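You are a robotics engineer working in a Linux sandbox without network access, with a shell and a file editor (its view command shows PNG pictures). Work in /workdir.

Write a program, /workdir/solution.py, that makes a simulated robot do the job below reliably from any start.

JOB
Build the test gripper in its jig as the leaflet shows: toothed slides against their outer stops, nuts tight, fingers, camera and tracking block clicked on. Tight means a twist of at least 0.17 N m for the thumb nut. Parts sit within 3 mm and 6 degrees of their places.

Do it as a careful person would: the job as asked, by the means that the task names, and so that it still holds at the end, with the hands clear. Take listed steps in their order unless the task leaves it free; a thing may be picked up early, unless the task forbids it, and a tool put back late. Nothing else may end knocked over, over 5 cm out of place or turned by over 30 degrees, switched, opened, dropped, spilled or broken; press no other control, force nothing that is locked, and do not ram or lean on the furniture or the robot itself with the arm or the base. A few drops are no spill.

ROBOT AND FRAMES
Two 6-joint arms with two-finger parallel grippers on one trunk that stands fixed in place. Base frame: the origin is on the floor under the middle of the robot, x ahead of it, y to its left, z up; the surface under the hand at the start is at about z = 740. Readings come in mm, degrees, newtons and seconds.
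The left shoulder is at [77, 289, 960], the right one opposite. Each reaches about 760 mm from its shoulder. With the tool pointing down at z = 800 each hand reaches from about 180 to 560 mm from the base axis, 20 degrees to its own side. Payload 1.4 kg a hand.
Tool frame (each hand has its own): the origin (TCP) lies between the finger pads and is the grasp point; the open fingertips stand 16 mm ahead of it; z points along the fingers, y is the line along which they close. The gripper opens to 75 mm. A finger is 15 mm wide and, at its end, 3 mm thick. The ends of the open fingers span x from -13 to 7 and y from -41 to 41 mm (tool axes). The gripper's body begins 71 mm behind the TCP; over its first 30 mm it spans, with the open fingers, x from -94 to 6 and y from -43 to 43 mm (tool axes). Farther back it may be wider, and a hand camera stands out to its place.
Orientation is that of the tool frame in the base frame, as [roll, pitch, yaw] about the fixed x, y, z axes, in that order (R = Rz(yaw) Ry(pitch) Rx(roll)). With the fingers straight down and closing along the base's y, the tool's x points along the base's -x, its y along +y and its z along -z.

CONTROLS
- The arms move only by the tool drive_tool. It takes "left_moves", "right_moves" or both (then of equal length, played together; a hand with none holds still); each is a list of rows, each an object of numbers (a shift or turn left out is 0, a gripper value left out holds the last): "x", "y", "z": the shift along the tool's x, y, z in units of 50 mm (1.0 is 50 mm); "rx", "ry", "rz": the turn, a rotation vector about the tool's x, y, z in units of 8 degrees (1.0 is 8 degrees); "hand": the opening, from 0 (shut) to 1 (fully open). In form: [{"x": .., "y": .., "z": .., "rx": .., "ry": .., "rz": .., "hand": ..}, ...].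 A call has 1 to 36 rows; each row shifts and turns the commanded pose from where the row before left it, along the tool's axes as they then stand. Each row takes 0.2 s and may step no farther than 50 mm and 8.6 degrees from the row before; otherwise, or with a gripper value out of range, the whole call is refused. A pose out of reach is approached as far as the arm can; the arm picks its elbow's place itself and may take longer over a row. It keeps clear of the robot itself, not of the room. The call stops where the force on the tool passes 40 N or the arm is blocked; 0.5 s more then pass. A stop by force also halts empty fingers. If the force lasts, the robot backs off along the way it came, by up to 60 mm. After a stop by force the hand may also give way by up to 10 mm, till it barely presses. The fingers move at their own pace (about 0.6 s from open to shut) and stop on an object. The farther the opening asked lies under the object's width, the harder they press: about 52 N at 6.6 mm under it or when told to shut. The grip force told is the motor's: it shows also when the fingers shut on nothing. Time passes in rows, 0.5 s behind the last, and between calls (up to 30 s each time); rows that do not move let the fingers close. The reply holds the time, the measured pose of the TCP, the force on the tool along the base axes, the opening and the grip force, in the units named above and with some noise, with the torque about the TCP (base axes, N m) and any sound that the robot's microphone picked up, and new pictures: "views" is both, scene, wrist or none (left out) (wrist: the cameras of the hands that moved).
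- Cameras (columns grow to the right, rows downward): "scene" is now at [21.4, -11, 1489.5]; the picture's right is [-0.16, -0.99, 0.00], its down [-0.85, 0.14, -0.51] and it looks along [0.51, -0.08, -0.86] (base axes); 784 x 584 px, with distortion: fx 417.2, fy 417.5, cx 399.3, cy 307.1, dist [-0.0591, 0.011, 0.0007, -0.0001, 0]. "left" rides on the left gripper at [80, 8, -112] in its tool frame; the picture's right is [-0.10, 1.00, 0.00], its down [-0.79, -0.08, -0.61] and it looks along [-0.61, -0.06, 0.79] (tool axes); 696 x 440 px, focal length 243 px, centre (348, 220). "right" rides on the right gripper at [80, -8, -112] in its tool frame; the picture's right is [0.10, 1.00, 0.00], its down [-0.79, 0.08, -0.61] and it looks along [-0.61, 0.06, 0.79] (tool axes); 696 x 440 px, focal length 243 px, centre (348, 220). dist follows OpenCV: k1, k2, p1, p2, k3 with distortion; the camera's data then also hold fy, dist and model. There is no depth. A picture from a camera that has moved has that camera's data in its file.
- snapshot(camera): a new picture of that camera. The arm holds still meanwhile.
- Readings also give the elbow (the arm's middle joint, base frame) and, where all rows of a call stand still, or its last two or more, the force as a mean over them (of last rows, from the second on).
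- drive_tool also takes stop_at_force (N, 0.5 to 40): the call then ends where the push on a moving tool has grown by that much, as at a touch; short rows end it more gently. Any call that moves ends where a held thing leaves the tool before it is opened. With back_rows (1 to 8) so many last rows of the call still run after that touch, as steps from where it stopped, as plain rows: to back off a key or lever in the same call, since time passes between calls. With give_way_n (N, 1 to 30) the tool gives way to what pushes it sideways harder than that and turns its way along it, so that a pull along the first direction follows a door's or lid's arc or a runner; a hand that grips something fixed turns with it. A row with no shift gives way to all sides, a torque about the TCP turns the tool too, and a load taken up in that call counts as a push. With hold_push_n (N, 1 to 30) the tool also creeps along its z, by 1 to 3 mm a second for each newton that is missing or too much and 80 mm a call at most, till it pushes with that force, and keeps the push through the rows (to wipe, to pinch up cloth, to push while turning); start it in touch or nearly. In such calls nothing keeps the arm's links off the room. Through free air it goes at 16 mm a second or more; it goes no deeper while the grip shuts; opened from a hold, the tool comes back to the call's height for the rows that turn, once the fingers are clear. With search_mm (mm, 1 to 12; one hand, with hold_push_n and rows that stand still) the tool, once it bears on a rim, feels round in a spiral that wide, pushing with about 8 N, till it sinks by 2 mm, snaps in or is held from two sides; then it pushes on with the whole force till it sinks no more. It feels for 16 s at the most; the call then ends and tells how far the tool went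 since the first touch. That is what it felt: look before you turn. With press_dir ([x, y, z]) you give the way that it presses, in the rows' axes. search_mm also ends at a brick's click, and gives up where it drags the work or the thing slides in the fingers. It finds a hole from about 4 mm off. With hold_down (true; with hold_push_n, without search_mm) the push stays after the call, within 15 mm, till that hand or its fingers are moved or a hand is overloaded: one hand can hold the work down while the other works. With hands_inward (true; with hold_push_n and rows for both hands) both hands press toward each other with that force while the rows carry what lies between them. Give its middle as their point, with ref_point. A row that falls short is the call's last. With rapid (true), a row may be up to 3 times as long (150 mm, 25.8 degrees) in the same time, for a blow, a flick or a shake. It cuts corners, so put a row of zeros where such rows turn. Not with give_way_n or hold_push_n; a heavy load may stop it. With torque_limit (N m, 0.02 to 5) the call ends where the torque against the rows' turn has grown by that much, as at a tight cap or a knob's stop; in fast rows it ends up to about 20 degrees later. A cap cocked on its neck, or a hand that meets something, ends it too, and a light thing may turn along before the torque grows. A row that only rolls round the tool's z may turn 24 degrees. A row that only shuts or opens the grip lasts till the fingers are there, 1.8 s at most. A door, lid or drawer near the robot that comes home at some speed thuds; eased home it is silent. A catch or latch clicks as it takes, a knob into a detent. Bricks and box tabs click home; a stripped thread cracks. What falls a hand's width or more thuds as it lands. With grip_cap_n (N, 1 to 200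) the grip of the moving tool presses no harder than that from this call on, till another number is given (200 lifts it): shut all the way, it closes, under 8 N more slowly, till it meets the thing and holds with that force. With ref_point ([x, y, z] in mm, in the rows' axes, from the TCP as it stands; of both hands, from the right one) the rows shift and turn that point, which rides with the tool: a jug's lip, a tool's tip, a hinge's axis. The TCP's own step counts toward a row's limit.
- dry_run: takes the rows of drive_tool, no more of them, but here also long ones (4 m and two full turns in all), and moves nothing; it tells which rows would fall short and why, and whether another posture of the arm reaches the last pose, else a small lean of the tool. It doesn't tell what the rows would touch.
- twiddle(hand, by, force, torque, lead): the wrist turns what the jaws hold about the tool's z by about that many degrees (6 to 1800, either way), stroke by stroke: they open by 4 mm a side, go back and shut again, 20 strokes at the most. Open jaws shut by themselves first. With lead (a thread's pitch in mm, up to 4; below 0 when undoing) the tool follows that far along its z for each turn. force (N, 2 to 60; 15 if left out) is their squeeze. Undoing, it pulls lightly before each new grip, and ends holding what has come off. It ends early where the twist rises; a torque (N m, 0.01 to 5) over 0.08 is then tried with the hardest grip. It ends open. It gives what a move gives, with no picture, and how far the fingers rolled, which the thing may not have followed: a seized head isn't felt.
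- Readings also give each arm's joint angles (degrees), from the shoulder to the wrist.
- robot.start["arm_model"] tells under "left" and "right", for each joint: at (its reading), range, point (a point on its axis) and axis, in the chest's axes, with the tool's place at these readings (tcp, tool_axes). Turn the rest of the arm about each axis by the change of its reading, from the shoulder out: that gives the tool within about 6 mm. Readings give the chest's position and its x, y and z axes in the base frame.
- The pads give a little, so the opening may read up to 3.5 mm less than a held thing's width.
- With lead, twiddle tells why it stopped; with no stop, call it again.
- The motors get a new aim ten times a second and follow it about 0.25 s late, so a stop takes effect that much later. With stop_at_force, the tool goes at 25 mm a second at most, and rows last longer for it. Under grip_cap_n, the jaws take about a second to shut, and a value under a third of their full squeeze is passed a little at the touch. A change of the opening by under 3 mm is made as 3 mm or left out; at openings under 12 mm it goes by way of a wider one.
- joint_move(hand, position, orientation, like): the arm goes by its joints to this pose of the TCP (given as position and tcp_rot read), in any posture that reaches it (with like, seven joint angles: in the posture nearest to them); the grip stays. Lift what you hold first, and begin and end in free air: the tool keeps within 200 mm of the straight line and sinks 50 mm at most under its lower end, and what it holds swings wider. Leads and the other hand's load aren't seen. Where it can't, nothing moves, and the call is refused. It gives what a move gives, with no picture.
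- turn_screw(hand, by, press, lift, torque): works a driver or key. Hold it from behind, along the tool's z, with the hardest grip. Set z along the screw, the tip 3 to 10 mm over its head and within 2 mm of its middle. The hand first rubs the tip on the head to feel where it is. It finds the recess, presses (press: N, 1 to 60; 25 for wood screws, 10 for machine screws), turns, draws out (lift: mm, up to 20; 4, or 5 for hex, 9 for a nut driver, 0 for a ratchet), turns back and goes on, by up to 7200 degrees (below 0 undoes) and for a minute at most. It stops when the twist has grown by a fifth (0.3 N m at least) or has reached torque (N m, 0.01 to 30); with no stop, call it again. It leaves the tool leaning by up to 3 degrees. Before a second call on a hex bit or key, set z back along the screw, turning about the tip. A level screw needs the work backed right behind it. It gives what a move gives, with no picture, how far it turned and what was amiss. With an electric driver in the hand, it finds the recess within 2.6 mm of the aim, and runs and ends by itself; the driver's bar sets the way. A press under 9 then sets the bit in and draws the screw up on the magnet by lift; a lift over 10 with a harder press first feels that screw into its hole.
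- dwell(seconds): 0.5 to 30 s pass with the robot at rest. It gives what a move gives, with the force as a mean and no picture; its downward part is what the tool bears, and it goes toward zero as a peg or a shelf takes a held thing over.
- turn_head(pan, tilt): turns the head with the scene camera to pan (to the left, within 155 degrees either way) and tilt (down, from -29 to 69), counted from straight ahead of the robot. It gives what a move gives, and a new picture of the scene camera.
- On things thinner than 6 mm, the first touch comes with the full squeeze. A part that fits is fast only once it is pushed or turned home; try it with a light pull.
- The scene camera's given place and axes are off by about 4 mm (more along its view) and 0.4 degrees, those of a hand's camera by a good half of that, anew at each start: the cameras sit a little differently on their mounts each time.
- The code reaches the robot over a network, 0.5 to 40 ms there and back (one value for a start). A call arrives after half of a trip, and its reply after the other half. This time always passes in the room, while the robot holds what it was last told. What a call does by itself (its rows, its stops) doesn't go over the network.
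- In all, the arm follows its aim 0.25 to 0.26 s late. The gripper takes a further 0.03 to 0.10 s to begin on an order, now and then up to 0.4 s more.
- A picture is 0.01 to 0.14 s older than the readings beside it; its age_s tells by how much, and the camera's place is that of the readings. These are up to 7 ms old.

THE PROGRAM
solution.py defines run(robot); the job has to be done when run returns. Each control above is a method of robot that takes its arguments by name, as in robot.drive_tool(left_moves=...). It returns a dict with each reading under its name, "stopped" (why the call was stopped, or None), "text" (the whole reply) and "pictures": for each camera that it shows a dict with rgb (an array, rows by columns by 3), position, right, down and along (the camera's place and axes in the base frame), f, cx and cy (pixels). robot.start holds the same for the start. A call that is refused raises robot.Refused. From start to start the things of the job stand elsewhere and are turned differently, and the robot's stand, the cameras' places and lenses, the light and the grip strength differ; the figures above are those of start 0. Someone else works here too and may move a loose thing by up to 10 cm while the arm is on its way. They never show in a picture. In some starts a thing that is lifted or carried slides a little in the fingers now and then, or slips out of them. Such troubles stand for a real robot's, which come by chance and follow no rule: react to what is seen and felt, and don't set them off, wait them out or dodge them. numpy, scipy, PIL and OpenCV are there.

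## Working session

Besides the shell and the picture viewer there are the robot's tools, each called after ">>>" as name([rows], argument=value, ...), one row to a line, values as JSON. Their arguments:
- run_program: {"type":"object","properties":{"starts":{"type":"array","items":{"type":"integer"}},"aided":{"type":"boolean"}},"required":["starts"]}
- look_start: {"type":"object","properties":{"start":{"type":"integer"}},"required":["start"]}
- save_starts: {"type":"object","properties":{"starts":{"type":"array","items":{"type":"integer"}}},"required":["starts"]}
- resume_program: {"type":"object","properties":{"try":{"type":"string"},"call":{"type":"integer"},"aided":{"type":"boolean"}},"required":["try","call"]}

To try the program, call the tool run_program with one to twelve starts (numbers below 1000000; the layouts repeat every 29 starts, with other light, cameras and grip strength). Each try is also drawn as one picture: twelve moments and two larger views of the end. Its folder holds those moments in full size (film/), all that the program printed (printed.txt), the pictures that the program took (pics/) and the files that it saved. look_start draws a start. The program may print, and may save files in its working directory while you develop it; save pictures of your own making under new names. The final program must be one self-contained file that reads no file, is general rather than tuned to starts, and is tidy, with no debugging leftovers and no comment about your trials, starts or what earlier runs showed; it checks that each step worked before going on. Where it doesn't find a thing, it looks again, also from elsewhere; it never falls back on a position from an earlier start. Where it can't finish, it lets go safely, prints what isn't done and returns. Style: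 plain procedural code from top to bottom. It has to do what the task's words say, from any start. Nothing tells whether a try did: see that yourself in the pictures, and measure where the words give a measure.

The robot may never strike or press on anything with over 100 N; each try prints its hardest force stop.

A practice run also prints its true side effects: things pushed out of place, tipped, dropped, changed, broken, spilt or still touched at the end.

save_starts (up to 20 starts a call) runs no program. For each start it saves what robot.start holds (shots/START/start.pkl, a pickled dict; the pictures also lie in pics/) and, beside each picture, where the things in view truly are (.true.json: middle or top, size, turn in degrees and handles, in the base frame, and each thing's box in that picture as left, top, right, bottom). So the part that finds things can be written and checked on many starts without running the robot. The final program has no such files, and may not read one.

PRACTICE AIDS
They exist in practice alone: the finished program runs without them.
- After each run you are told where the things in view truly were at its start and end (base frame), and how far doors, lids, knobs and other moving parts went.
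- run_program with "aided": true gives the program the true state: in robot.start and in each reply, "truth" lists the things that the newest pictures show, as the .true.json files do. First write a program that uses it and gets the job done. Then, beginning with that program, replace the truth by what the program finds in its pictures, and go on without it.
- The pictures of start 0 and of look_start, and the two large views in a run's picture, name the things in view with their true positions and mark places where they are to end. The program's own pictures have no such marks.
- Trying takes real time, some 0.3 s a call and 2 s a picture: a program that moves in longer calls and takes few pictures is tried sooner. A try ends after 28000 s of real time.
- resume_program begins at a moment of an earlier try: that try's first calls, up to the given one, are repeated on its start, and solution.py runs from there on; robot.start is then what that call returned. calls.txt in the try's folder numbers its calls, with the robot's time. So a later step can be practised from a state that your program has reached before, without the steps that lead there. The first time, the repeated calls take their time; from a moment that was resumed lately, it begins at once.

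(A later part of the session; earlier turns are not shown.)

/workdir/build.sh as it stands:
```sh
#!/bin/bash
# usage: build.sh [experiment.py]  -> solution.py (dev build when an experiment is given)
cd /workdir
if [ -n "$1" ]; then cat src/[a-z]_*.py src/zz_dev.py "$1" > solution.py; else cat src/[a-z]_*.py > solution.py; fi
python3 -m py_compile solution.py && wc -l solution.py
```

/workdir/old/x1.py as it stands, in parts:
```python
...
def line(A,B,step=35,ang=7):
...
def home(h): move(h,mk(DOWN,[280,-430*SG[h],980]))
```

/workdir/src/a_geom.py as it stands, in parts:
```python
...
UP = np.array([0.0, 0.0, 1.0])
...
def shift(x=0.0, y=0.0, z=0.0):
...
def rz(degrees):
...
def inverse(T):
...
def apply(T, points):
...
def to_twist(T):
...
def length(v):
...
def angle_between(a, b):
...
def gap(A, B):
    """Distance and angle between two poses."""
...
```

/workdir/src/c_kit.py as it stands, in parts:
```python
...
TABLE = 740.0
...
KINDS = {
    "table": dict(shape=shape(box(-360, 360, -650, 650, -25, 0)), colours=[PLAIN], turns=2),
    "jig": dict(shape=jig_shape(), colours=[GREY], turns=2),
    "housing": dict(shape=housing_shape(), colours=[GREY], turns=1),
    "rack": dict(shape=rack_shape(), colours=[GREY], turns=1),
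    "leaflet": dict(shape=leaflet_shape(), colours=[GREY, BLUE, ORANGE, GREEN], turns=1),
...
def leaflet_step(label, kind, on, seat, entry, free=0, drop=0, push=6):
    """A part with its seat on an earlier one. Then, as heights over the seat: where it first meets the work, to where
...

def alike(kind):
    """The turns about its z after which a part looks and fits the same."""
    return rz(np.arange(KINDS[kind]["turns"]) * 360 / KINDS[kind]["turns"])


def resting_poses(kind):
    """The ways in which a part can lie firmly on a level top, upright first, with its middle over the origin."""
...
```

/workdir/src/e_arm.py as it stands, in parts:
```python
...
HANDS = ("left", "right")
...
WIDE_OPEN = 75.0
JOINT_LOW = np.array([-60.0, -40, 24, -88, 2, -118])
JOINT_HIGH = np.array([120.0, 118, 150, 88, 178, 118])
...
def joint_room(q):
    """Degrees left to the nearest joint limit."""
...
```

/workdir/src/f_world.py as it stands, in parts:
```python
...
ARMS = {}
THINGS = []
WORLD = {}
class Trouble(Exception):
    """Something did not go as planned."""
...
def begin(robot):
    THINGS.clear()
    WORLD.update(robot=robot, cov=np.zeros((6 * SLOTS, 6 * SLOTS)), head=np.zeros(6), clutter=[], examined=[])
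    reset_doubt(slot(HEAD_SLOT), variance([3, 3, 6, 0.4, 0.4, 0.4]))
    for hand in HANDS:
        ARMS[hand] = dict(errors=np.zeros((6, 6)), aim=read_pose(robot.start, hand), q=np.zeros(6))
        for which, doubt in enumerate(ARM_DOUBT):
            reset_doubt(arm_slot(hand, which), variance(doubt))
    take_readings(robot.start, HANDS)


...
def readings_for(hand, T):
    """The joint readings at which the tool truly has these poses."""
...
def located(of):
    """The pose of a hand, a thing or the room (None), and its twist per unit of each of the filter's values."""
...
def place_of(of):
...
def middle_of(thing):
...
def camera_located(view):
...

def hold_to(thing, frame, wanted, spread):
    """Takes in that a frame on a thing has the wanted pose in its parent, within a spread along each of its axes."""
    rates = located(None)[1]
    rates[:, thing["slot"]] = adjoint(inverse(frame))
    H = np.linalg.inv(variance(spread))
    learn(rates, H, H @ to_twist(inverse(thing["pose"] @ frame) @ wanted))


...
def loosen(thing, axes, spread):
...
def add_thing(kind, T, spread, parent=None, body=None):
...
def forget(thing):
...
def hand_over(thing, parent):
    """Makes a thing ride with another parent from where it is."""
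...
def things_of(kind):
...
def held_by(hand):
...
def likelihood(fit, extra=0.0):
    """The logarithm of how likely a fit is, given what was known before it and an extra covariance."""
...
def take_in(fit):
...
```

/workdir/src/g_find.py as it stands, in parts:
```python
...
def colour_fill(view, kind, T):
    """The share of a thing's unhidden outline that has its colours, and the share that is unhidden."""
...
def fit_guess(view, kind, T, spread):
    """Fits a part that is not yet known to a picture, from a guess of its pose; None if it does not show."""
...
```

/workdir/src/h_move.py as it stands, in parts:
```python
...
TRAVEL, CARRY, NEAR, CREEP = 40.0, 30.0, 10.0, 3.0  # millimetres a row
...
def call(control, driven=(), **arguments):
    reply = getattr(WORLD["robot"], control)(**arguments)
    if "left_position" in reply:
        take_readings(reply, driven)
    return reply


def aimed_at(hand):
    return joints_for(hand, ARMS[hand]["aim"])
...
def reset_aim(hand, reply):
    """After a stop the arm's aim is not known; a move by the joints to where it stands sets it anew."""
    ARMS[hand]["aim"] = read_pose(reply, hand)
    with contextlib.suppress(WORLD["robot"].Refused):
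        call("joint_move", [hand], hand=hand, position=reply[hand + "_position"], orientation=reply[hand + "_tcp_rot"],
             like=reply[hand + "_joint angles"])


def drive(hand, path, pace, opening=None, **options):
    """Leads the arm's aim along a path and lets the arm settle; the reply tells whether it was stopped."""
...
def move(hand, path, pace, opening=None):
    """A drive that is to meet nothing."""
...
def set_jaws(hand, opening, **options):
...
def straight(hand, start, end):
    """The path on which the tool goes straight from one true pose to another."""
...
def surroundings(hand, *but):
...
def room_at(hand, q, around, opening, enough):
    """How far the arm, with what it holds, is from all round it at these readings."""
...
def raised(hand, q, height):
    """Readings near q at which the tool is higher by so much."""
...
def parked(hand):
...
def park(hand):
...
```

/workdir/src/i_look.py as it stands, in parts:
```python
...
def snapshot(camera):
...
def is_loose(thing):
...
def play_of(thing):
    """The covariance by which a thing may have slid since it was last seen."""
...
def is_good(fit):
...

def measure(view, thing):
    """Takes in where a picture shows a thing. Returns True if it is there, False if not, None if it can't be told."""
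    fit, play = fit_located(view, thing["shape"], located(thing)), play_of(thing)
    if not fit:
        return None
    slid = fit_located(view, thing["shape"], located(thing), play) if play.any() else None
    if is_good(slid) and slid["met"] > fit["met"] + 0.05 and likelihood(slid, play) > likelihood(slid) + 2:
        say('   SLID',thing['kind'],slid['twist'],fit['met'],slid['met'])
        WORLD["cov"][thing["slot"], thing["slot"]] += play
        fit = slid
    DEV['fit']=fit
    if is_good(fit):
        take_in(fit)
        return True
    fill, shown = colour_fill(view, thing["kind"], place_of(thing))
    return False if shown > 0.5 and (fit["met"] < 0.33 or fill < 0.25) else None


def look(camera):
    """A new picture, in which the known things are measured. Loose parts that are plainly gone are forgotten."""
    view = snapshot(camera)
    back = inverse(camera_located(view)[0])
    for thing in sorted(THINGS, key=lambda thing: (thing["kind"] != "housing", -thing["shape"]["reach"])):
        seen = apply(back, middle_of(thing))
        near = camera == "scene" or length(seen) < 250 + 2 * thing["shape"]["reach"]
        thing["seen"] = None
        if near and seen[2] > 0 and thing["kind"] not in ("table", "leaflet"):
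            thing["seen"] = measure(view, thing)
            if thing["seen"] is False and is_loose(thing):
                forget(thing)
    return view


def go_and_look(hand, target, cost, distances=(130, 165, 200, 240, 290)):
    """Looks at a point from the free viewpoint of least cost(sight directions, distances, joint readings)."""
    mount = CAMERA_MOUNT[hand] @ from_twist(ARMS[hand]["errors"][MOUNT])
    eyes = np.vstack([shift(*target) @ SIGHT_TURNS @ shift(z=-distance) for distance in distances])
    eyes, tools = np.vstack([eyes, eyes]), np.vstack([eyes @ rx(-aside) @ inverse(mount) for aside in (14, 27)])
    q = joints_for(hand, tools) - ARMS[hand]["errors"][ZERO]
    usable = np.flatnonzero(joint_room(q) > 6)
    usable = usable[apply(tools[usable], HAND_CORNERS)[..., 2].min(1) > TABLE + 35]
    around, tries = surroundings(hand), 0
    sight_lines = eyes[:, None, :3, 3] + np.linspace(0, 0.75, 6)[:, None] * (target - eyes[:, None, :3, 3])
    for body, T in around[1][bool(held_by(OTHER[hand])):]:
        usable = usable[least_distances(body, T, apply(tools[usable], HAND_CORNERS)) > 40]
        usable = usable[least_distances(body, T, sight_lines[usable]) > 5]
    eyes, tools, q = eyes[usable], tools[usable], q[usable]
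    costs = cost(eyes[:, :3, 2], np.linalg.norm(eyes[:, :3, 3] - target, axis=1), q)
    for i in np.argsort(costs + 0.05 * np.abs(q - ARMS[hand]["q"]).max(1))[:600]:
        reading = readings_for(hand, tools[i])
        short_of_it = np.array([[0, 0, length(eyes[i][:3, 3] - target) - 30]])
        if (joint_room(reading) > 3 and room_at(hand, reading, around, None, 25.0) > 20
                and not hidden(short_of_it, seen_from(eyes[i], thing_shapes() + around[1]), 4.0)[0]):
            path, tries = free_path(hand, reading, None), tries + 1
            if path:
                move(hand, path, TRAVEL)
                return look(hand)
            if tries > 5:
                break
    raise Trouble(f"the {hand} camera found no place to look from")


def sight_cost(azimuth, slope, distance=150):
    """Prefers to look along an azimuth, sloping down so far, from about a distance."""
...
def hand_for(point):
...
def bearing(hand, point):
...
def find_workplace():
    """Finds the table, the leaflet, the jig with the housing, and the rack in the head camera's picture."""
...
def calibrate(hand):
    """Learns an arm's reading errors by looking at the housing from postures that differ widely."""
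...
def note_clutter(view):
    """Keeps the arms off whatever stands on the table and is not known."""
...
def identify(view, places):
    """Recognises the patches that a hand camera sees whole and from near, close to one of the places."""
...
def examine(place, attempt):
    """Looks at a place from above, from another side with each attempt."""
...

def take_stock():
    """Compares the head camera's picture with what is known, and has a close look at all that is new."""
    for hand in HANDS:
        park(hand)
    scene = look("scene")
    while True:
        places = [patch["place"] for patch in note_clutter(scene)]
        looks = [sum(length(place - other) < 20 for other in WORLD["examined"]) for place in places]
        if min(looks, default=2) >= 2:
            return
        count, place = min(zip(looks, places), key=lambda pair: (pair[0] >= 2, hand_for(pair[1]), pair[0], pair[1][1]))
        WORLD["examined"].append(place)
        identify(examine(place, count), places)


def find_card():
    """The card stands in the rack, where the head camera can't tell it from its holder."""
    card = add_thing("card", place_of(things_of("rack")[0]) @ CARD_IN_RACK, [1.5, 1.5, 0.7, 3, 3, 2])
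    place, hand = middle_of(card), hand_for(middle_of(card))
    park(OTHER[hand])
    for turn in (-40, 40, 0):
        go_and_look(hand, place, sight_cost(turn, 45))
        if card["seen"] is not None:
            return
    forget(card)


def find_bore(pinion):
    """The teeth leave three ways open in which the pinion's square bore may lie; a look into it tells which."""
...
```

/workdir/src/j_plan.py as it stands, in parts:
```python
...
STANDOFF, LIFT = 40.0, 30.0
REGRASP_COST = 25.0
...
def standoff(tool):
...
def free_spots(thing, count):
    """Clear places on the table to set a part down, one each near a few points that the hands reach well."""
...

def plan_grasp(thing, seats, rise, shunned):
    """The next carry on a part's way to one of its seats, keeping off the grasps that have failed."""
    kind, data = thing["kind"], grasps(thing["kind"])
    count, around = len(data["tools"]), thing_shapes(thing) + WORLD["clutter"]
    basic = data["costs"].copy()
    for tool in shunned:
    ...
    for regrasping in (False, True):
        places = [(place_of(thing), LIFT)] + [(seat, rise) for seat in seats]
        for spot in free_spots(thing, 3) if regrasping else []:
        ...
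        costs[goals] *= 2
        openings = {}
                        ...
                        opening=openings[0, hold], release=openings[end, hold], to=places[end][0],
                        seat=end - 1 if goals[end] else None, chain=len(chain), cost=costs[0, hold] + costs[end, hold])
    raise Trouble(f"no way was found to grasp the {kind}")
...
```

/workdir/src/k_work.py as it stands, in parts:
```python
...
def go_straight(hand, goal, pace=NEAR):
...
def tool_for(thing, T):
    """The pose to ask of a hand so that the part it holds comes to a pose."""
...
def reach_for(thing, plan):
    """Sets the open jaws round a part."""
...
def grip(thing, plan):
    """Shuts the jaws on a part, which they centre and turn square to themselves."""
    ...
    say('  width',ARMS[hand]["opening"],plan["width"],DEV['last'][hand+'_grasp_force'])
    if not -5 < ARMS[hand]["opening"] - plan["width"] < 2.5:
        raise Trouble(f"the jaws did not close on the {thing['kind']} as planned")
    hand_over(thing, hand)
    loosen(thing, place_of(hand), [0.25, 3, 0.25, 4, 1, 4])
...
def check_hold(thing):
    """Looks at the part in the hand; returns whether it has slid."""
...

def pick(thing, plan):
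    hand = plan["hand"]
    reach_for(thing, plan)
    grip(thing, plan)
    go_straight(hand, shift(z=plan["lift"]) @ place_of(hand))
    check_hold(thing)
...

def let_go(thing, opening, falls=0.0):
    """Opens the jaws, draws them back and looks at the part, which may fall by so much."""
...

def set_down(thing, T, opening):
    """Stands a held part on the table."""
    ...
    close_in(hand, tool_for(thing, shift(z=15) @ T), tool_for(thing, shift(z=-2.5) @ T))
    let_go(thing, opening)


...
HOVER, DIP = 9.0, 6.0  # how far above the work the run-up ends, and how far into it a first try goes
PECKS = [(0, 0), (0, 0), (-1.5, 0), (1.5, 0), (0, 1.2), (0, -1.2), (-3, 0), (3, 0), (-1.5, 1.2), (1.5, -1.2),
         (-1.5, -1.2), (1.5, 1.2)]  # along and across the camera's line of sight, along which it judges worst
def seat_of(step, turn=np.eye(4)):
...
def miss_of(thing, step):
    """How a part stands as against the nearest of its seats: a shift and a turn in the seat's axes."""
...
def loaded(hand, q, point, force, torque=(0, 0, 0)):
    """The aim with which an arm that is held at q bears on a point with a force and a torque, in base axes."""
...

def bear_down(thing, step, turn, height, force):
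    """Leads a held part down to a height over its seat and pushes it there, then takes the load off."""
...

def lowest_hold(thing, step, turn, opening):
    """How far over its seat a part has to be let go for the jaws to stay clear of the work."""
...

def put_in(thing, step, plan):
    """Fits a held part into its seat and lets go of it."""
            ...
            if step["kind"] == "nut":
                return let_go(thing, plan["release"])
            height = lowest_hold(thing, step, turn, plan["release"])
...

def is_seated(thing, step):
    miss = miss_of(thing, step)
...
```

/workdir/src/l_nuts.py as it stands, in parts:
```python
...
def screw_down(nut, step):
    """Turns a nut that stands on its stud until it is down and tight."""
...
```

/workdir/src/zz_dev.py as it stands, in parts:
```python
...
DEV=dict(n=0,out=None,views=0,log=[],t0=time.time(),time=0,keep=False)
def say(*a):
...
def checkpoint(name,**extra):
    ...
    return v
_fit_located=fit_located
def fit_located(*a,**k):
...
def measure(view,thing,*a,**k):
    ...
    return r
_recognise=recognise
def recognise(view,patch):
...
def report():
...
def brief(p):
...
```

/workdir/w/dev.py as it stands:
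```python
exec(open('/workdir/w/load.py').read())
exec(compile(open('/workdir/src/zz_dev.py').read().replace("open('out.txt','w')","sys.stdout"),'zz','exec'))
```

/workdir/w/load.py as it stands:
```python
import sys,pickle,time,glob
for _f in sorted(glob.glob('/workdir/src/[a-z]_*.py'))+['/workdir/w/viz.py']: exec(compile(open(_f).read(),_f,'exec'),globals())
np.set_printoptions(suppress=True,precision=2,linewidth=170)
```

```bash
cd /workdir && ./o 046 220
```

```text
/workdir/runs/046_start0
[626 t1167 r7]   hover [0. 0.] [-0.84 -0.49 13.56 -0.02 -0.06  0.04] [ 0.22 -0.39  0.04  0.18  0.22  0.01]
[628 t1170 r9]   hover [0. 0.] [-0.58  0.12 16.04 -0.11  0.08 -0.17] [ 0.17 -0.55  0.11  0.14  0.16  0.11]
[630 t1171 r11]   dip [-0.43 -0.04  5.36 -0.05 -0.06 -0.14]
[631 t1172 r13]   down [-0.1  -0.96  0.52 -0.26 -0.14 -0.06] [1.1 0.3 1.9]
[632 t1172 r14]   eased [-0.32 -0.34  0.7  -0.21 -0.12 -0.13] [1.1 0.3 1.9]
[633 t1175 r19] 8 (50.508030960946265, 8.893812985638617) [-0.29 -1.14  1.15 -0.52  0.09 -0.11] [ 1.8 -0.5  0.2] None
[634 t1177 r23] 12 (75.40716533258562, 13.33757503476318) [-0.31 -0.79  0.45 -0.64 -0.07  0.12] [-1.7  0.7  1.2] None
[635 t1180 r29]   TEXT None ['heard: snap']
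[635 t1180 r29] 16 (100.00403613110343, 17.777743361734807) [-0.53 -0.36 -0.02 -0.33  0.01 -0.03] [ 1.2 -0.3  1.6] None
[636 t1180 r30] after [-0.1  -0.27 -0.3  -0.28 -0.11 -0.05] [ 0.15 -0.51  0.02  0.16 -0.2   0.14]
[639 t1184 r33]   seated? True [-0.13  0.14 -0.32  0.31 -0.44  0.2 ]
[639 t1184 r33] CHECKPOINT done10 call 639
[639 t1184 r35] left finger plan right chain 2 cost 7.3 w 8.1 26.1 26.1 grip [-9.  0. 44.] tcp [-9.   13.53 47.91] lean 10 q [ 44.  44.  93.  36.  79. -73.]
[644 t1195 r40]   at grasp: miss [ 0.13 -1.08 -0.54  0.14 -0.02  0.  ] lag [ 0.04 -0.41 -0.14  0.16  0.15  0.04]
[645 t1197 r41]   width 6.9 8.1 51.5
[647 t1199 r43]   in hand True [-0.08 -0.45 -0.29  0.07  0.13 -0.04] [0.34 0.54 0.36 0.86 0.46 1.11]
[654 t1212 r51]   set down True [ 2.14 -0.53 -2.36 -0.74 -0.31 -0.07]
[654 t1212 r52] left finger plan right chain 1 cost 23.5 w 8.1 26.1 26.1 grip [-9.  0. 44.] tcp [-9.   12.87 49.7 ] lean 60 q [ 37.  34. 109. -21. 121.  24.]
[659 t1224 r57]   at grasp: miss [ 0.11  0.05  1.54  0.13  0.17 -0.12] lag [-0.09 -0.44 -0.24  0.4   0.34  0.06]
[661 t1227 r59]   at grasp: miss [ 0.21  0.48 -0.58 -0.15  0.35 -0.51] lag [-0.12 -0.37 -0.39  0.46  0.16 -0.23]
[662 t1229 r59]   width 6.9 8.1 52.0
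[664 t1231 r61]   in hand True [ 0.04 -0.97 -0.1  -0.55 -0.02  0.1 ] [0.27 0.75 0.27 1.27 0.42 0.89]
[664 t1231 r61] CHECKPOINT held11 call 664
[669 t1240 r68]   hover [0. 0.] [ 0.99  0.15 18.22 -0.36 -0.33  0.09] [-0.18 -0.25 -0.38  0.52 -0.36 -0.36]
[671 t1243 r70]   hover [0. 0.] [ 0.35  0.35 15.47 -0.41  0.01  0.03] [-0.09 -0.27 -0.17  0.24 -0.24 -0.35]
[673 t1244 r72]   dip [ 1.11 -1.33 10.7  -0.69 -0.35 -0.37]
[675 t1246 r76]   hover [0. 0.] [-1.68  0.17 16.03 -0.15 -0.18 -0.23] [-0.17 -0.42  0.11  0.08 -0.3  -0.29]
[677 t1249 r78]   hover [0. 0.] [ 0.97 -0.49 16.04  0.07 -0.11  0.07] [-0.19 -0.37 -0.11  0.32 -0.44 -0.24]
[679 t1250 r80]   dip [ 0.13 -0.85  8.02 -0.37  0.08 -0.24]
[680 t1252 r82]   down [ 0.54 -1.86  1.88 -0.48  0.05 -0.33] [-0.7  0.   1.2]
[681 t1252 r83]   eased [ 0.65 -1.75  1.78 -0.46  0.05 -0.29] [-0.7  0.   1.2]
[682 t1255 r89] 8 (77.33819135306737, 14.002671870004498) [-0.33 -2.23  1.73 -0.69  0.   -0.42] [-1.6 -1.2  0.2] None
[683 t1258 r94] 12 (115.09714674470659, 20.996398960891312) [ 0.78 -1.82  1.76 -0.76 -0.27 -0.5 ] [-0.8 -1.   0.2] None
[684 t1261 r102]   TEXT None ['heard: snap']
[684 t1261 r102] 16 (152.05456956475126, 27.984097816958084) [-0.14 -1.67  0.87 -0.92 -0.09 -0.44] [-0.7 -0.3  0.5] None
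[685 t1261 r102] after [ 0.13 -1.52  0.76 -0.92 -0.12 -0.38] [-0.07 -0.42  0.27 -0.8   0.36 -0.24]
[688 t1265 r106]   seated? True [ 0.22 -0.83 -0.   -0.26  0.13 -0.51]
[688 t1265 r106] CHECKPOINT done11 call 688
[688 t1265 r107] right finger plan right chain 3 cost 7.5 w 18.2 36.2 36.2 grip [0.  0.  8.5] tcp [-0.   13.53  4.59] lean 10 q [ 45.  43.  97.  28.  86. -12.]
[693 t1274 r111]   at grasp: miss [ 0.12 -1.79 -0.25 -0.28 -0.14  0.08] lag [-0.15 -0.38 -0.35  0.46 -0.3  -0.1 ]
[695 t1278 r112]   at grasp: miss [ 0.35 -0.36 -0.12  0.06 -0.03 -0.1 ] lag [-0.15 -0.42 -0.28  0.39 -0.23 -0.18]
[696 t1280 r113]   width 17.4 18.2 52.1
[698 t1282 r115]   in hand True [-0.1   0.79  0.64  1.03  0.85 -0.42] [0.22 0.57 0.48 0.57 0.53 1.2 ]
[705 t1295 r125]   set down True [ 0.38 -0.74  1.22  0.19 -0.23  0.35]
[705 t1295 r126] right finger plan left chain 2 cost 14.2 w 8.1 26.1 26.1 grip [-9.  0. 44.] tcp [-9.   12.87 49.7 ] lean 60 q [ 28.  34. 128. -22.  41. -41.]
[711 t1309 r132]   at grasp: miss [-0.28 -0.64 -0.69 -0.13  0.16 -0.01] lag [-0.05 -0.59  0.34  0.01  0.34 -0.05]
[712 t1311 r133]   width 6.9 8.1 51.8
[714 t1313 r135]   in hand True [ 0.34 -0.43 -0.75 -0.19 -0.48 -0.17] [0.33 0.79 0.3  1.18 0.44 0.97]
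[721 t1328 r143]   set down True [ 2.61 -1.51 -0.51 -0.06 -0.25 -0.51]
[721 t1328 r144] right finger plan right chain 1 cost 8.9 w 8.1 26.1 26.1 grip [-9.  0. 44.] tcp [-9.   -6.8  52.78] lean 30 q [ 25.  40.  81.  29. 102.  26.]
[727 t1343 r150]   at grasp: miss [1.31 0.89 0.45 0.   0.3  0.01] lag [-0.22 -0.5   0.08  0.09 -0.34 -0.17]
[729 t1348 r152]   at grasp: miss [-0.08  0.55 -0.1  -0.02  0.04 -0.09] lag [-0.15 -0.56  0.15  0.06 -0.32 -0.2 ]
[730 t1350 r153]   width 7.2 8.1 52.2
[732 t1352 r155]   in hand True [-0.17  0.82 -0.01  0.86  0.24  0.05] [0.28 0.64 0.44 0.93 0.41 0.98]
[732 t1352 r155] CHECKPOINT held12 call 732
[737 t1361 r161]   hover [0. 0.] [-0.71  0.28 15.33 -0.27 -0.06  0.38] [-0.15 -0.41 -0.16  0.29 -0.28 -0.38]
[739 t1363 r163]   hover [0. 0.] [-0.02  0.65 15.88  0.03 -0.03  0.04] [-0.18 -0.28 -0.36  0.4  -0.28 -0.36]
[741 t1365 r166]   dip [-0.62  0.56  7.11  0.23  0.02  0.07]
[742 t1366 r168]   down [-1.07  1.45  1.2   0.53  0.08  0.13] [-0.5 -0.1  1.7]
[743 t1366 r168]   eased [-1.04  1.43  1.02  0.46  0.08  0.15] [-0.5 -0.1  1.7]
[744 t1369 r173] 8 (51.00405237676624, 8.55375119867564) [-0.37  1.72  0.92  0.62 -0.05 -0.37] [0.6 0.1 1.5] None
[745 t1371 r177] 12 (75.78778953086186, 12.832290064452666) [-0.36  1.62  0.62  0.71 -0.06 -0.36] [-1.6  0.  -0.6] None
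[746 t1374 r182]   TEXT None ['heard: snap']
[746 t1374 r182] 16 (100.0497590152528, 17.111633164111108) [-0.67  1.8  -0.21  0.52  0.05 -0.42] [-2.1 -1.4 -0.1] None
[747 t1374 r183] after [-1.28  1.85 -0.14  0.58  0.01 -0.3 ] [-0.1  -0.32 -0.36  0.01  0.14  0.04]
[750 t1378 r186]   seated? True [-0.86  1.23 -0.66  0.35  0.17 -0.31]
[750 t1378 r186] CHECKPOINT done12 call 750
[750 t1378 r186] left fingertip plan right chain 1 cost 24.8 w 22 40 40 grip [ 0.  0. 10.] tcp [11.69 -0.   17.85] lean 50 q [ 17.  49.  68.  38.  41. -60.]
[753 t1382 r188] Traceback (most recent call last):
  File "solution.py", line 2288, in run
    thing,plan=fetch(STEPS[i],[]); checkpoint(f'held{i}',plan=plan)
               ~~~~~^^^^^^^^^^^^^
  File "solution.py", line 2129, in fetch
    pick(thing, plan)
    ~~~~^^^^^^^^^^^^^
  File "solution.py", line 1976, in pick
    reach_for(thing, plan)
    ~~~~~~~~~^^^^^^^^^^^^^
  File "solution.py", line 1931, in reach_for
    raise Trouble(f"the {thing['kind']} is not where it was")
<run_path>.Trouble: the tip is not where it was
```

```bash
cd /workdir && L=1 ./o 046 220 | grep -A3 'left fingertip plan' ; cat w/v.py; python3 w/v.py 046_0 tip 60 753
```

```text
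[750 t1378 r186] left fingertip plan right chain 1 cost 24.8 w 22 40 40 grip [ 0.  0. 10.] tcp [11.69 -0.   17.85] lean 50 q [ 17.  49.  68.  38.  41. -60.]
[753 t1382 r188]   look right hous63/10 jig!21 deck!11 cove?42 tip!4 GONE ['tip']
[753 t1382 r188] Traceback (most recent call last):
  File "solution.py", line 2288, in run
"""v.py RUN kind half n1 n2 ... : zoomed views (raw on top, overlay below); RUN may be 20 or 20_0"""
exec(open('/workdir/w/load.py').read())
def run_dir(run):
    a=str(run).split('_'); return sorted(glob.glob(f'/workdir/runs/{int(a[0]):03d}_start'+(a[1] if len(a)>1 else '*')))[0]
def load_view(run,n):
    d=pickle.load(open(f'{run_dir(run)}/v{int(n):04d}.pkl','rb'))
    rgb=cv2.imdecode(d['png'],1)
    v=dict(rgb=rgb,smooth=cv2.GaussianBlur(rgb.astype(np.float32),(0,0),0.6),f=d['f'],centre=d['centre'],told=d['told'],fields={},camera=d['camera'])
    back=inverse(d['C']); S=[(KINDS[k]['shape'],T) for k,T in d['things']]; names=[k for k,T in d['things']]
    for h,(T,o) in d['hands'].items():
        for b,U in hand_shapes(T,o)[:3]: S.append((b,back@U)); names.append('hand')
    return v,S,names,d
if __name__=='__main__':
    run,kind,half=sys.argv[1],sys.argv[2],float(sys.argv[3]); top=[];bot=[]; ns=[a for a in sys.argv[4:] if a!='raw']
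    px=min(520,1500//len(ns))
    for n in ns:
        v,S,names,d=load_view(run,n)
        items=[(b,T,[p for j,p in enumerate(S) if j!=i]) for i,(b,T) in enumerate(S) if names[i] not in('table','leaflet')]
        if kind=='tcp': c=(inverse(d['C'])@d['hands'][d['camera']][0]@shift(z=12))[:3,3]
        else: c=min([apply(T,b['centre']) for (b,T),k in zip(S,names) if k==kind],key=length)
        top.append(draw(v,items,c,half,px,dots=False)); bot.append(draw(v,items,c,half,px))
    grid(top+([] if 'raw' in sys.argv else bot),len(ns),'a',ns+ns)
```

View /workdir/w/a.png

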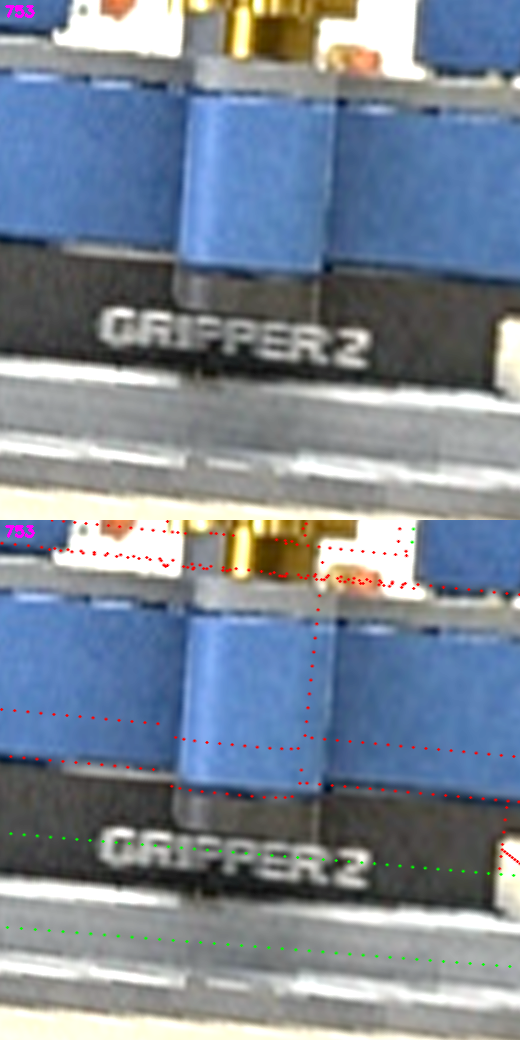

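```bash
cd /workdir && python3 w/v.py 046_0 tcp 150 753 && grep -n "def draw" -A22 w/load.py
```

```text
(no output)
```

View /workdir/w/a.png

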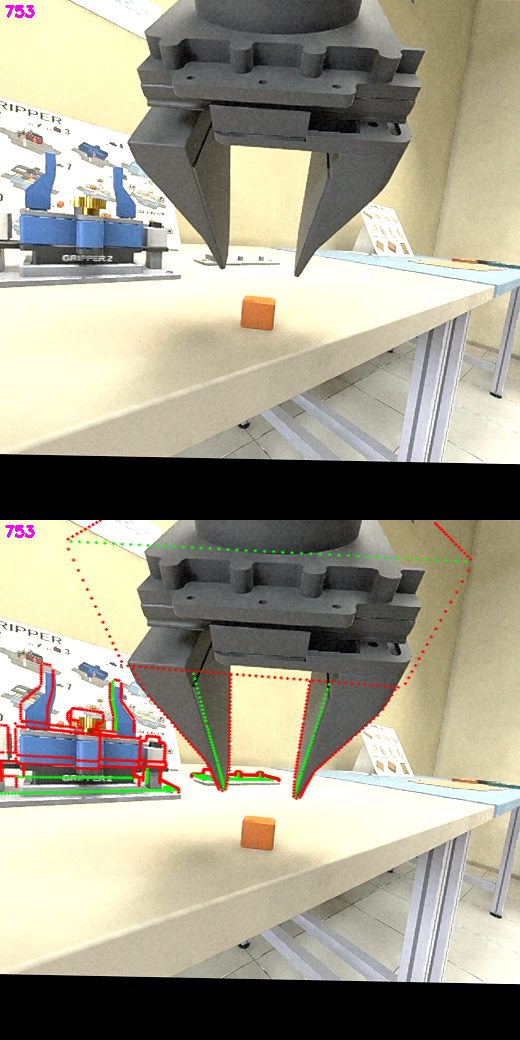

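```bash
cd /workdir
python3 - <<'E'
p='/workdir/src/f_world.py'; s=open(p).read()
s=s.replace('''def hold_to(thing''','''def belief():
    """A copy of all that the filter holds."""
    return (WORLD["cov"].copy(), WORLD["head"], [ARMS[hand]["errors"].copy() for hand in HANDS],
            [thing["pose"] for thing in THINGS])


def believe(cov, head, errors, poses):
    WORLD.update(cov=cov.copy(), head=head)
    for hand, values in zip(HANDS, errors):
        ARMS[hand]["errors"] = values.copy()
    for thing, T in zip(THINGS, poses):
        thing["pose"] = T


def hold_to(thing''')
s=s.replace("clutter=[], examined=[])","clutter=[], examined=[],\n                 built={}, snaps=0)")
open(p,'w').write(s)

p='/workdir/src/h_move.py'; s=open(p).read()
s=s.replace('''    reply = getattr(WORLD["robot"], control)(**arguments)
    if "left_position" in reply:
''','''    try:
        reply = getattr(WORLD["robot"], control)(**arguments)
    except WORLD["robot"].Refused as refusal:
        raise Trouble(f"the robot refused a call: {refusal}") from refusal
    WORLD["snaps"] += any(line.startswith("heard") and "snap" in line for line in reply["text"].splitlines())
    if "left_position" in reply:
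''')
s=s.replace('contextlib.suppress(WORLD["robot"].Refused)','contextlib.suppress(Trouble)')
open(p,'w').write(s)

p='/workdir/src/i_look.py'; s=open(p).read()
a=s.index('def measure(view, thing):'); b=s.index('def go_and_look')
s=s[:a]+'''def measure(view, thing):
    """Takes in where a picture shows a thing. Returns True if it is there, False if not, None if it can't be told."""
    fit, play = fit_located(view, thing["shape"], located(thing)), play_of(thing)
    thing["met"] = fit["met"] if fit else 0.0
    if not fit:
        return None
    slid = fit_located(view, thing["shape"], located(thing), play) if play.any() else None
    if is_good(slid) and slid["met"] > fit["met"] + 0.05 and likelihood(slid, play) > likelihood(slid) + 2:
        say('   SLID',thing['kind'],slid['twist'],fit['met'],slid['met'])
        WORLD["cov"][thing["slot"], thing["slot"]] += play
        fit, thing["met"] = slid, slid["met"]
    DEV['fit']=fit
    if is_good(fit):
        take_in(fit)
        return True
    fill, shown = colour_fill(view, thing["kind"], place_of(thing))
    return False if shown > 0.5 and (fit["met"] < 0.33 or fill < 0.25) else None


def look(camera):
    """A new picture, in which the known things are measured. Loose parts that are plainly gone are forgotten.
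    A false fit spoils those that follow it, so where some fail, they are made again in another order."""
    view = snapshot(camera)
    back = inverse(camera_located(view)[0])
    ahead = []
    for thing in THINGS:
        seen = apply(back, middle_of(thing))
        thing.update(seen=None, range=length(seen))
        near = camera == "scene" or thing["range"] < 250 + 2 * thing["shape"]["reach"]
        if near and seen[2] > 0 and thing["kind"] not in ("table", "leaflet"):
            ahead.append(thing)
    before, passes = belief(), []
    for order in (lambda thing: (thing["kind"] != "housing", -thing["shape"]["reach"]),
                  lambda thing: (not is_loose(thing), thing["range"])):
        believe(*before)
        results = [(thing, measure(view, thing)) for thing in sorted(ahead, key=order)]
        passes.append((sum(thing["met"] for thing in ahead), results, belief()))
        if camera == "scene" or all(seen or not thing["met"] for thing, seen in results):
            break
    _, results, best = max(passes, key=lambda outcome: outcome[0])
    DEV['ms']=[f"{t['kind'][:4]}{'' if r else '?' if r is None else '!'}{t['met']*100:.0f}" for t,r in results if t['met'] and (camera!='scene' or not r)]+[str([round(p[0],2) for p in passes])]*(len(passes)>1)
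    believe(*best)
    for thing, seen in results:
        thing["seen"] = seen
        if seen is False and is_loose(thing):
            forget(thing)
    return view


'''+s[b:]
a=s.index('def take_stock():'); b=s.index('def find_card')
s=s[:a]+'''def take_stock(patience=2):
    """Compares the head camera's picture with what is known, and has so many close looks at each thing that is not."""
    for hand in HANDS:
        park(hand)
    scene = look("scene")
    while True:
        places = [patch["place"] for patch in note_clutter(scene)]
        WORLD["examined"] = [old for old in WORLD["examined"] if any(length(old - place) < 20 for place in places)]
        looks = [(sum(length(place - old) < 20 for old in WORLD["examined"]), place) for place in places]
        looks = [(count, place) for count, place in looks if count < patience]
        if not looks:
            return
        count, place = min(looks, key=lambda pair: (hand_for(pair[1]), pair[0], pair[1][1]))
        WORLD["examined"].append(place)
        with contextlib.suppress(Trouble):
            identify(examine(place, count), places)


'''+s[b:]
open(p,'w').write(s)

p='/workdir/src/zz_dev.py'; s=open(p).read()
a=s.index('_fit_located=fit_located'); b=s.index('_recognise=recognise')
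s=s[:a]+s[b:]
open(p,'w').write(s)
E
grep -n "entry\b\|\"free\"\|\"drop\"\|\"push\"" src/*.py | cut -c1-170
```

```text
src/c_kit.py:189:def leaflet_step(label, kind, on, seat, entry, free=0, drop=0, push=6):
src/c_kit.py:192:    return dict(label=label, kind=kind, on=on, seat=seat, entry=entry, free=free, drop=drop, push=push)
src/k_work.py:159:    hand, entry = thing["parent"], step["entry"]
src/k_work.py:165:        close_in(hand, at(entry + HOVER), at(entry + 4))
src/k_work.py:171:    move(hand, straight(hand, place_of(hand), at(entry - DIP)) - ARMS[hand]["lag"], NEAR)
src/k_work.py:174:    return miss_of(thing, step)[2] < (entry + max(entry - DIP, step["free"])) / 2
src/k_work.py:195:    for height in np.arange(0, step["drop"], 1.0):
src/k_work.py:199:    return step["drop"]
src/k_work.py:206:        near = tool_for(thing, shift(z=step["entry"] + HOVER + 3) @ seat_of(step, turn))
src/k_work.py:217:            for force in (0, step["push"]):
src/k_work.py:221:            go_straight(hand, tool_for(thing, shift(z=step["entry"] + HOVER) @ seat_of(step, turn)))
src/k_work.py:245:        seats = list(shift(z=step["drop"]) @ seat_of(step, alike(step["kind"])))
src/k_work.py:250:        plans = [(plan_grasp(thing, seats, step["entry"] + 25 - step["drop"], shunned), thing) for thing in parts]
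```

```bash
cd /workdir && python3 - <<'E'
p='/workdir/src/i_look.py'; s=open(p).read()
s=s.replace('''        if seen is False and is_loose(thing):
            forget(thing)
    return view
''','''        if seen is False and is_loose(thing):
            forget(thing)
            WORLD["clutter"].append((thing["shape"], thing["pose"]))
    return view
''')
open(p,'w').write(s)

p='/workdir/src/c_kit.py'; s=open(p).read()
a=s.index('def leaflet_step'); b=s.index('def alike')
s=s[:a]+'''def leaflet_step(label, kind, on, seat, entry, free=0, drop=0, snaps=False):
    """A part with its seat on an earlier one. Then, as heights over the seat: where it first meets the work, to where
    it goes in freely, and from where it may be let go. Last, whether it has to snap on."""
    return dict(label=label, kind=kind, on=on, seat=seat, entry=entry, free=free, drop=drop, snaps=snaps)


STEPS = [
    leaflet_step("servo", "servo", "housing", shift(0, 0, 11), 23, drop=10),
    leaflet_step("driver card", "card", "housing", shift(-26.3, 0, 10), 24, drop=5),
    leaflet_step("guide deck", "deck", "housing", shift(0, 0, 34.8), 37),
    leaflet_step("pinion", "pinion", "housing", shift(0, 0, 51), 12, drop=3),
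    leaflet_step("left slide", "slide", "housing", rz(180) @ shift(38.3, 0, 51.3), 8, drop=2),
    leaflet_step("right slide", "slide", "housing", shift(38.3, 0, 51.3), 8, drop=2),
    leaflet_step("cover", "cover", "housing", shift(0, 0, 59.8), 12.2),
    leaflet_step("far thumb nut", "nut", "housing", shift(0, 38, 64), 8, free=6),
    leaflet_step("near thumb nut", "nut", "housing", shift(0, -38, 64), 8, free=6),
    leaflet_step("tracking block", "block", "housing", shift(-70, 0, 34), 10, free=4, snaps=True),
    leaflet_step("wrist camera", "camera", "housing", shift(70, 0, 34), 10, free=4, snaps=True),
    leaflet_step("left finger", "finger", "left slide", shift(0, 0, 13.4), 12, free=4, snaps=True),
    leaflet_step("right finger", "finger", "right slide", shift(0, 0, 13.4), 12, free=4, snaps=True),
    leaflet_step("left fingertip", "tip", "left finger", shift(-9, 0, 38.6), 16, free=6, snaps=True),
    leaflet_step("right fingertip", "tip", "right finger", shift(-9, 0, 38.6), 16, free=6, snaps=True),
]


'''+s[b:]
open(p,'w').write(s)

p='/workdir/src/k_work.py'; s=open(p).read()
a=s.index('def bear_down'); b=s.index('def lowest_hold')
s=s[:a]+'''def push_home(thing, step, turn, height):
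    """Leads a started part down to a height over its seat and pushes it if need be; returns whether it is home.
    Each push is taken off again within its call, or the arm would count as blocked."""
    hand, snaps = thing["parent"], WORLD["snaps"]
    path = straight(hand, place_of(hand), tool_for(thing, shift(z=height - 1) @ seat_of(step, turn))) - ARMS[hand]["lag"]
    move(hand, path, NEAR)
    for force in (0, 6) + (SNAP_PUSHES if step["snaps"] else ()):
        if force:
            move(hand, [loaded(hand, path[-1], place_of(thing)[:3, 3], -force * UP)] * 4 + [path[-1]], CARRY)
        check_hold(thing)
        say('  pushed',force,miss_of(thing,step),ARMS[hand]['force'])
        over = miss_of(thing, step)[2] - height
        if WORLD["snaps"] > snaps if step["snaps"] else over < 2.5:
            return True
        if force and over > step["free"] + 1:
            break
    return False


'''+s[b:]
s=s.replace('''            for force in (0, step["push"]):
                bear_down(thing, step, turn, height, force)
                if miss_of(thing, step)[2] < height + 2.5:
                    return let_go(thing, plan["release"], max(0.0, miss_of(thing, step)[2]))
''','''            if push_home(thing, step, turn, height):
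                step["snapped"] = step["snaps"]
                return let_go(thing, plan["release"], 0.0 if step["snaps"] else max(0.0, miss_of(thing, step)[2]))
''')
s=s.replace('''PECKS = [''','''SNAP_PUSHES = (14, 18, 22, 27, 32)
PECKS = [''')
a=s.index('def is_seated')
s=s[:a].rstrip()+'\n\n\n'
s=s.replace('''    if not -5 < ARMS[hand]["opening"] - plan["width"] < 2.5:
''','''    if not -5 < ARMS[hand]["opening"] - plan["width"] < 2.5:
        set_jaws(hand, plan["opening"])
''')
open(p,'w').write(s)

p='/workdir/src/j_plan.py'; s=open(p).read()
s=s.replace('def plan_grasp(thing, seats, rise, shunned):','def plan_grasp(thing, lift, seats, rise, shunned):')
s=s.replace("places = [(place_of(thing), LIFT)] +","places = [(place_of(thing), lift)] +")
s=s.replace('''seat=end - 1 if goals[end] else None, chain=len(chain), cost''','''lift=lift, seat=end - 1 if goals[end] else None, chain=len(chain),
                        cost''')
open(p,'w').write(s)
E
cat > src/m_job.py <<'E'
# ---------------------------------------------------------------------------
# The job: each step is tried until it is seen to be done
# ---------------------------------------------------------------------------

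ATTEMPTS = 7


def back_off(hand):
    """Draws a hand out of wherever it is; returns the part that it still holds."""
    thing = held_by(hand)
    if thing and ARMS[hand]["opening"] < 1.5:
        forget(thing)
        thing = None
    tool = place_of(hand)
    if room_at(hand, ARMS[hand]["q"], surroundings(hand), None, 20.0) < 15:
        path = straight(hand, tool, shift(z=45) @ tool if thing else standoff(tool))
        drive(hand, np.clip(path, JOINT_LOW, JOINT_HIGH), NEAR)
    return thing


def put_aside(thing):
    """Stands a held part on a free spot of the table, as it lay or in any other way that the hand can."""
    hand, around = thing["parent"], surroundings(thing["parent"])
    places = np.array([shift(*spot, TABLE) @ rz(yaw) @ rest for spot in free_spots(thing, 3)
                       for rest in resting_poses(thing["kind"]) for yaw in range(0, 360, 15)])
    tools = tool_for(thing, places)
    opening = min(WIDE_OPEN, ARMS[hand]["opening"] + 14)
    for i in np.argsort(angle_between(tools[:, :3, 2], -UP)):
        q = readings_for(hand, np.array([shift(z=3) @ tools[i], standoff(tools[i])]))
        if joint_room(q).min() > 5 and room_at(hand, q[0], around, opening, 2.0) > 1:
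            return set_down(thing, places[i], opening)
    raise Trouble(f"no place was found to set the {thing['kind']} down")


def clear_hands():
    """Brings both hands empty to their parking places."""
    for hand in HANDS:
        thing = back_off(hand)
        if thing:
            put_aside(thing)
    for hand in HANDS:
        park(hand)


def keep_trying(action, *arguments):
    """Does something, with cleared hands anew after each trouble."""
    for attempt in range(ATTEMPTS):
        try:
            if attempt:
                clear_hands()
            return action(attempt, *arguments)
        except Trouble as trouble:
            say('TROUBLE',trouble)
            print(f"Trouble: {trouble}.")
    raise Trouble("too many tries have failed")


def survey(attempt):
    """Finds the workplace, from another angle with each attempt."""
    call("turn_head", pan=(0, 7, -7)[attempt % 3], tilt=57 - 2 * (attempt // 3))
    find_workplace()
    for hand in HANDS:
        calibrate(hand)


def is_at_seat(thing, step):
    return length((middle_of(thing) - apply(seat_of(step), thing["shape"]["centre"]))[:2]) < 20


def loose_parts(step):
    """The parts that may serve for a step; one that already stands at the seat comes before all others."""
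    parts = [thing for thing in things_of(step["kind"]) if is_loose(thing)]
    return [thing for thing in parts if is_at_seat(thing, step)] or parts


def search_seat(step, attempt):
    """Looks at a seat and notes the part that stands in or over it, if there is one."""
    kind, seat = step["kind"], seat_of(step)
    for thing in loose_parts(step):
        if is_at_seat(thing, step):
            forget(thing)
    place = apply(seat, KINDS[kind]["shape"]["centre"])
    hand = hand_for(place)
    view = go_and_look(hand, place, sight_cost(bearing(hand, place) + (0, 45, -45)[attempt % 3], 42))
    fits = [fit_guess(view, kind, shift(z=z) @ seat, [2.5, 2.5, 2.5, 4, 4, 5]) for z in np.arange(0, step["entry"] + 5, 4)]
    best = max(filter(None, fits), key=lambda fit: fit["merit"], default=None)
    say('  search seat',best and (best['met'],colour_fill(view, kind, best["place"]),to_twist(inverse(seat)@best['place'])))
    if best and best["met"] > 0.55 and colour_fill(view, kind, best["place"])[0] > 0.6:
        thing = add_thing(kind, best["place"], [2, 2, 2, 3, 3, 3])
        if not measure(view, thing):
            forget(thing)


def find_parts(step, attempt):
    """Brings the knowledge of the table up to date and returns the parts that may serve for a step."""
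    take_stock()
    if step.get("tried"):
        search_seat(step, attempt)
    if not loose_parts(step) and step["kind"] == "card":
        find_card()
    if not loose_parts(step):
        take_stock(3 + attempt)
    if not loose_parts(step):
        raise Trouble(f"the {step['label']} was not found")
    return loose_parts(step)


def fetch(step, shunned):
    """Picks up a part for a step in a way that lets it be fitted; returns it with the plan."""
    for _ in range(5):
        seats, plans = list(shift(z=step["drop"]) @ seat_of(step, alike(step["kind"]))), []
        for thing in loose_parts(step):
            if thing["kind"] == "pinion":
                find_bore(thing)
            lift = max(LIFT, step["entry"] + 15 if is_at_seat(thing, step) else 0)
            with contextlib.suppress(Trouble):
                plans.append((plan_grasp(thing, lift, seats, step["entry"] + 25 - step["drop"], shunned), thing))
        if not plans:
            break
        plan, thing = min(plans, key=lambda pair: pair[0]["cost"] + REGRASP_COST * pair[0]["chain"])
        say(step['label'],brief(plan))
        pick(thing, plan, shunned)
        if plan["seat"] is not None:
            return thing, plan
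        set_down(thing, plan["to"], plan["release"])
        say('  set down',thing['seen'],to_twist(inverse(plan['to'])@place_of(thing)))
    raise Trouble(f"no way was found to take the {step['label']}")


def is_seated(thing, step, height=2.2):
    miss = miss_of(thing, step)
    say('  seated?',thing['seen'],miss)
    return length(miss[:2]) < 2.2 and -2.5 < miss[2] < height and length(miss[3:]) < 4


def build_on(thing, step):
    """Notes a part as part of the work."""
    mate = WORLD["built"][step["on"]]
    hand_over(thing, mate)
    seat = min(step["seat"] @ alike(step["kind"]), key=lambda seat: gap(seat, thing["pose"])[1])
    hold_to(thing, np.eye(4), seat, [0.3, 0.3, 0.3, 0.4, 0.4, 0.7])
    WORLD["built"][step["label"]] = thing
    loosen(WORLD["housing"], np.eye(4), [0.3, 0.3, 0.03, 0.05, 0.05, 0.2])


def do_step(attempt, step, shunned):
    """Fits a step's part, unless it is seen to be in its seat already, and checks it."""
    thing = find_parts(step, attempt)[0]
    started = step.get("snapped") if step["snaps"] else is_seated(thing, step, 8.5 if step["kind"] == "nut" else 2.2)
    if not (is_at_seat(thing, step) and started):
        thing, plan = fetch(step, shunned)
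        step["tried"] = True
        shunned.append(plan["tool"])
        put_in(thing, step, plan)
        if not thing["seen"]:
            raise Trouble(f"the {step['label']} is not seen in its seat")
    if step["kind"] == "nut":
        screw_down(thing, step)
    if not (step.get("snapped") or is_seated(thing, step)):
        raise Trouble(f"the {step['label']} does not sit right")
    build_on(thing, step)


def run(robot):
    begin(robot)
    try:
        for hand in HANDS:
            move(hand, [raised(hand, ARMS[hand]["q"], 40), parked(hand)], TRAVEL)
        keep_trying(survey)
        for step in STEPS:
            checkpoint(f"s{STEPS.index(step)}")
            keep_trying(do_step, step, [])
            print(f"The {step['label']} is in place.")
    except Trouble as trouble:
        missing = [step["label"] for step in STEPS if step["label"] not in WORLD["built"]]
        print(f"Stopped, as {trouble}. Not done: {', '.join(missing)}.")
    with contextlib.suppress(Trouble):
        clear_hands()
E
python3 - <<'E'
p='/workdir/src/k_work.py'; s=open(p).read()
s=s.replace('''def pick(thing, plan):
    hand = plan["hand"]
    reach_for(thing, plan)
    grip(thing, plan)
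''','''def pick(thing, plan, shunned):
    """Takes a part and lifts it; a grasp that fails is noted among the shunned."""
    hand = plan["hand"]
    shunned.append(plan["tool"])
    reach_for(thing, plan)
    grip(thing, plan)
    shunned.pop()
''')
open(p,'w').write(s)
E
cat > x/full.py <<'E'
_run=run
def run(robot):
    try: _run(robot)
    except Exception: say(traceback.format_exc())
    say('END')
E
./build.sh x/full.py
```

```text
2453 solution.py
```

```bash
cd /workdir && python3 - <<'E'
p='/workdir/src/f_world.py'; s=open(p).read()
s=s.replace("built={}, snaps=0)","built={}, tried=set(), snaps=0)")
open(p,'w').write(s)
p='/workdir/src/k_work.py'; s=open(p).read()
a=s.index('def let_go'); b=s.index('def set_down')
s=s[:a]+'''def let_go(hand, opening, falls=0.0):
    """Opens the jaws, draws them back and looks at what they held, which may fall by so much."""
    thing = held_by(hand)
    if thing:
        hand_over(thing, None)
        thing.pop("play", None)
        thing["pose"] = shift(z=-falls) @ thing["pose"]
        loosen(thing, np.eye(4), [0.7, 0.7, 0.7 + falls / 3, 1.5, 1.5, 1.5])
    set_jaws(hand, opening)
    go_straight(hand, standoff(place_of(hand)))
    look(hand)


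'''+s[b:]
s=s.replace("    let_go(thing, opening)\n","    let_go(hand, opening)\n")
s=s.replace('return let_go(thing, plan["release"])','return let_go(hand, plan["release"])')
s=s.replace('''                step["snapped"] = step["snaps"]
                return let_go(thing, plan["release"], 0.0 if step["snaps"] else max(0.0, miss_of(thing, step)[2]))
''','''                if step["snaps"]:
                    build_on(thing, step)
                return let_go(hand, plan["release"], max(0.0, miss_of(thing, step)[2]))
''')
m=open('/workdir/src/m_job.py').read()
a=m.index('def build_on'); b=m.index('def do_step')
bo=m[a:b]; m=m[:a]+m[b:]
bo=bo.replace("    hand_over(thing, mate)\n","    hand_over(thing, mate)\n    thing.pop(\"play\", None)\n")
s=s.replace('def put_in(',bo+'def put_in(')
open(p,'w').write(s)
a=m.index('def do_step'); b=m.index('def run')
m=m[:a]+'''def do_step(attempt, step, shunned):
    """Fits a step's part, unless it is seen to be in its seat already, and checks it."""
    if step["label"] in WORLD["built"]:
        return
    thing = find_parts(step, attempt)[0]
    if step["snaps"] or not is_seated(thing, step, step["entry"] - 0.5 if step["kind"] == "nut" else 2.2):
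        thing, plan = fetch(step, shunned)
        WORLD["tried"].add(step["label"])
        shunned.append(plan["tool"])
        put_in(thing, step, plan)
        if step["snaps"]:
            is_seated(thing, step)
            return
        if not thing["seen"]:
            raise Trouble(f"the {step['label']} is not seen in its seat")
    if step["kind"] == "nut":
        screw_down(thing, step)
    if not is_seated(thing, step):
        raise Trouble(f"the {step['label']} does not sit right")
    build_on(thing, step)


'''+m[b:]
m=m.replace('if step.get("tried"):','if step["label"] in WORLD["tried"]:')
m=m.replace('''        calibrate(hand)
''','''        calibrate(hand)
    take_stock()
    if not things_of("card"):
        find_card()
    report()
''')
open('/workdir/src/m_job.py','w').write(m)
E
sed -i 's/CHECKPOINT stock/CHECKPOINT s0 /g' o
./build.sh x/full.py
```

```text
2464 solution.py
```

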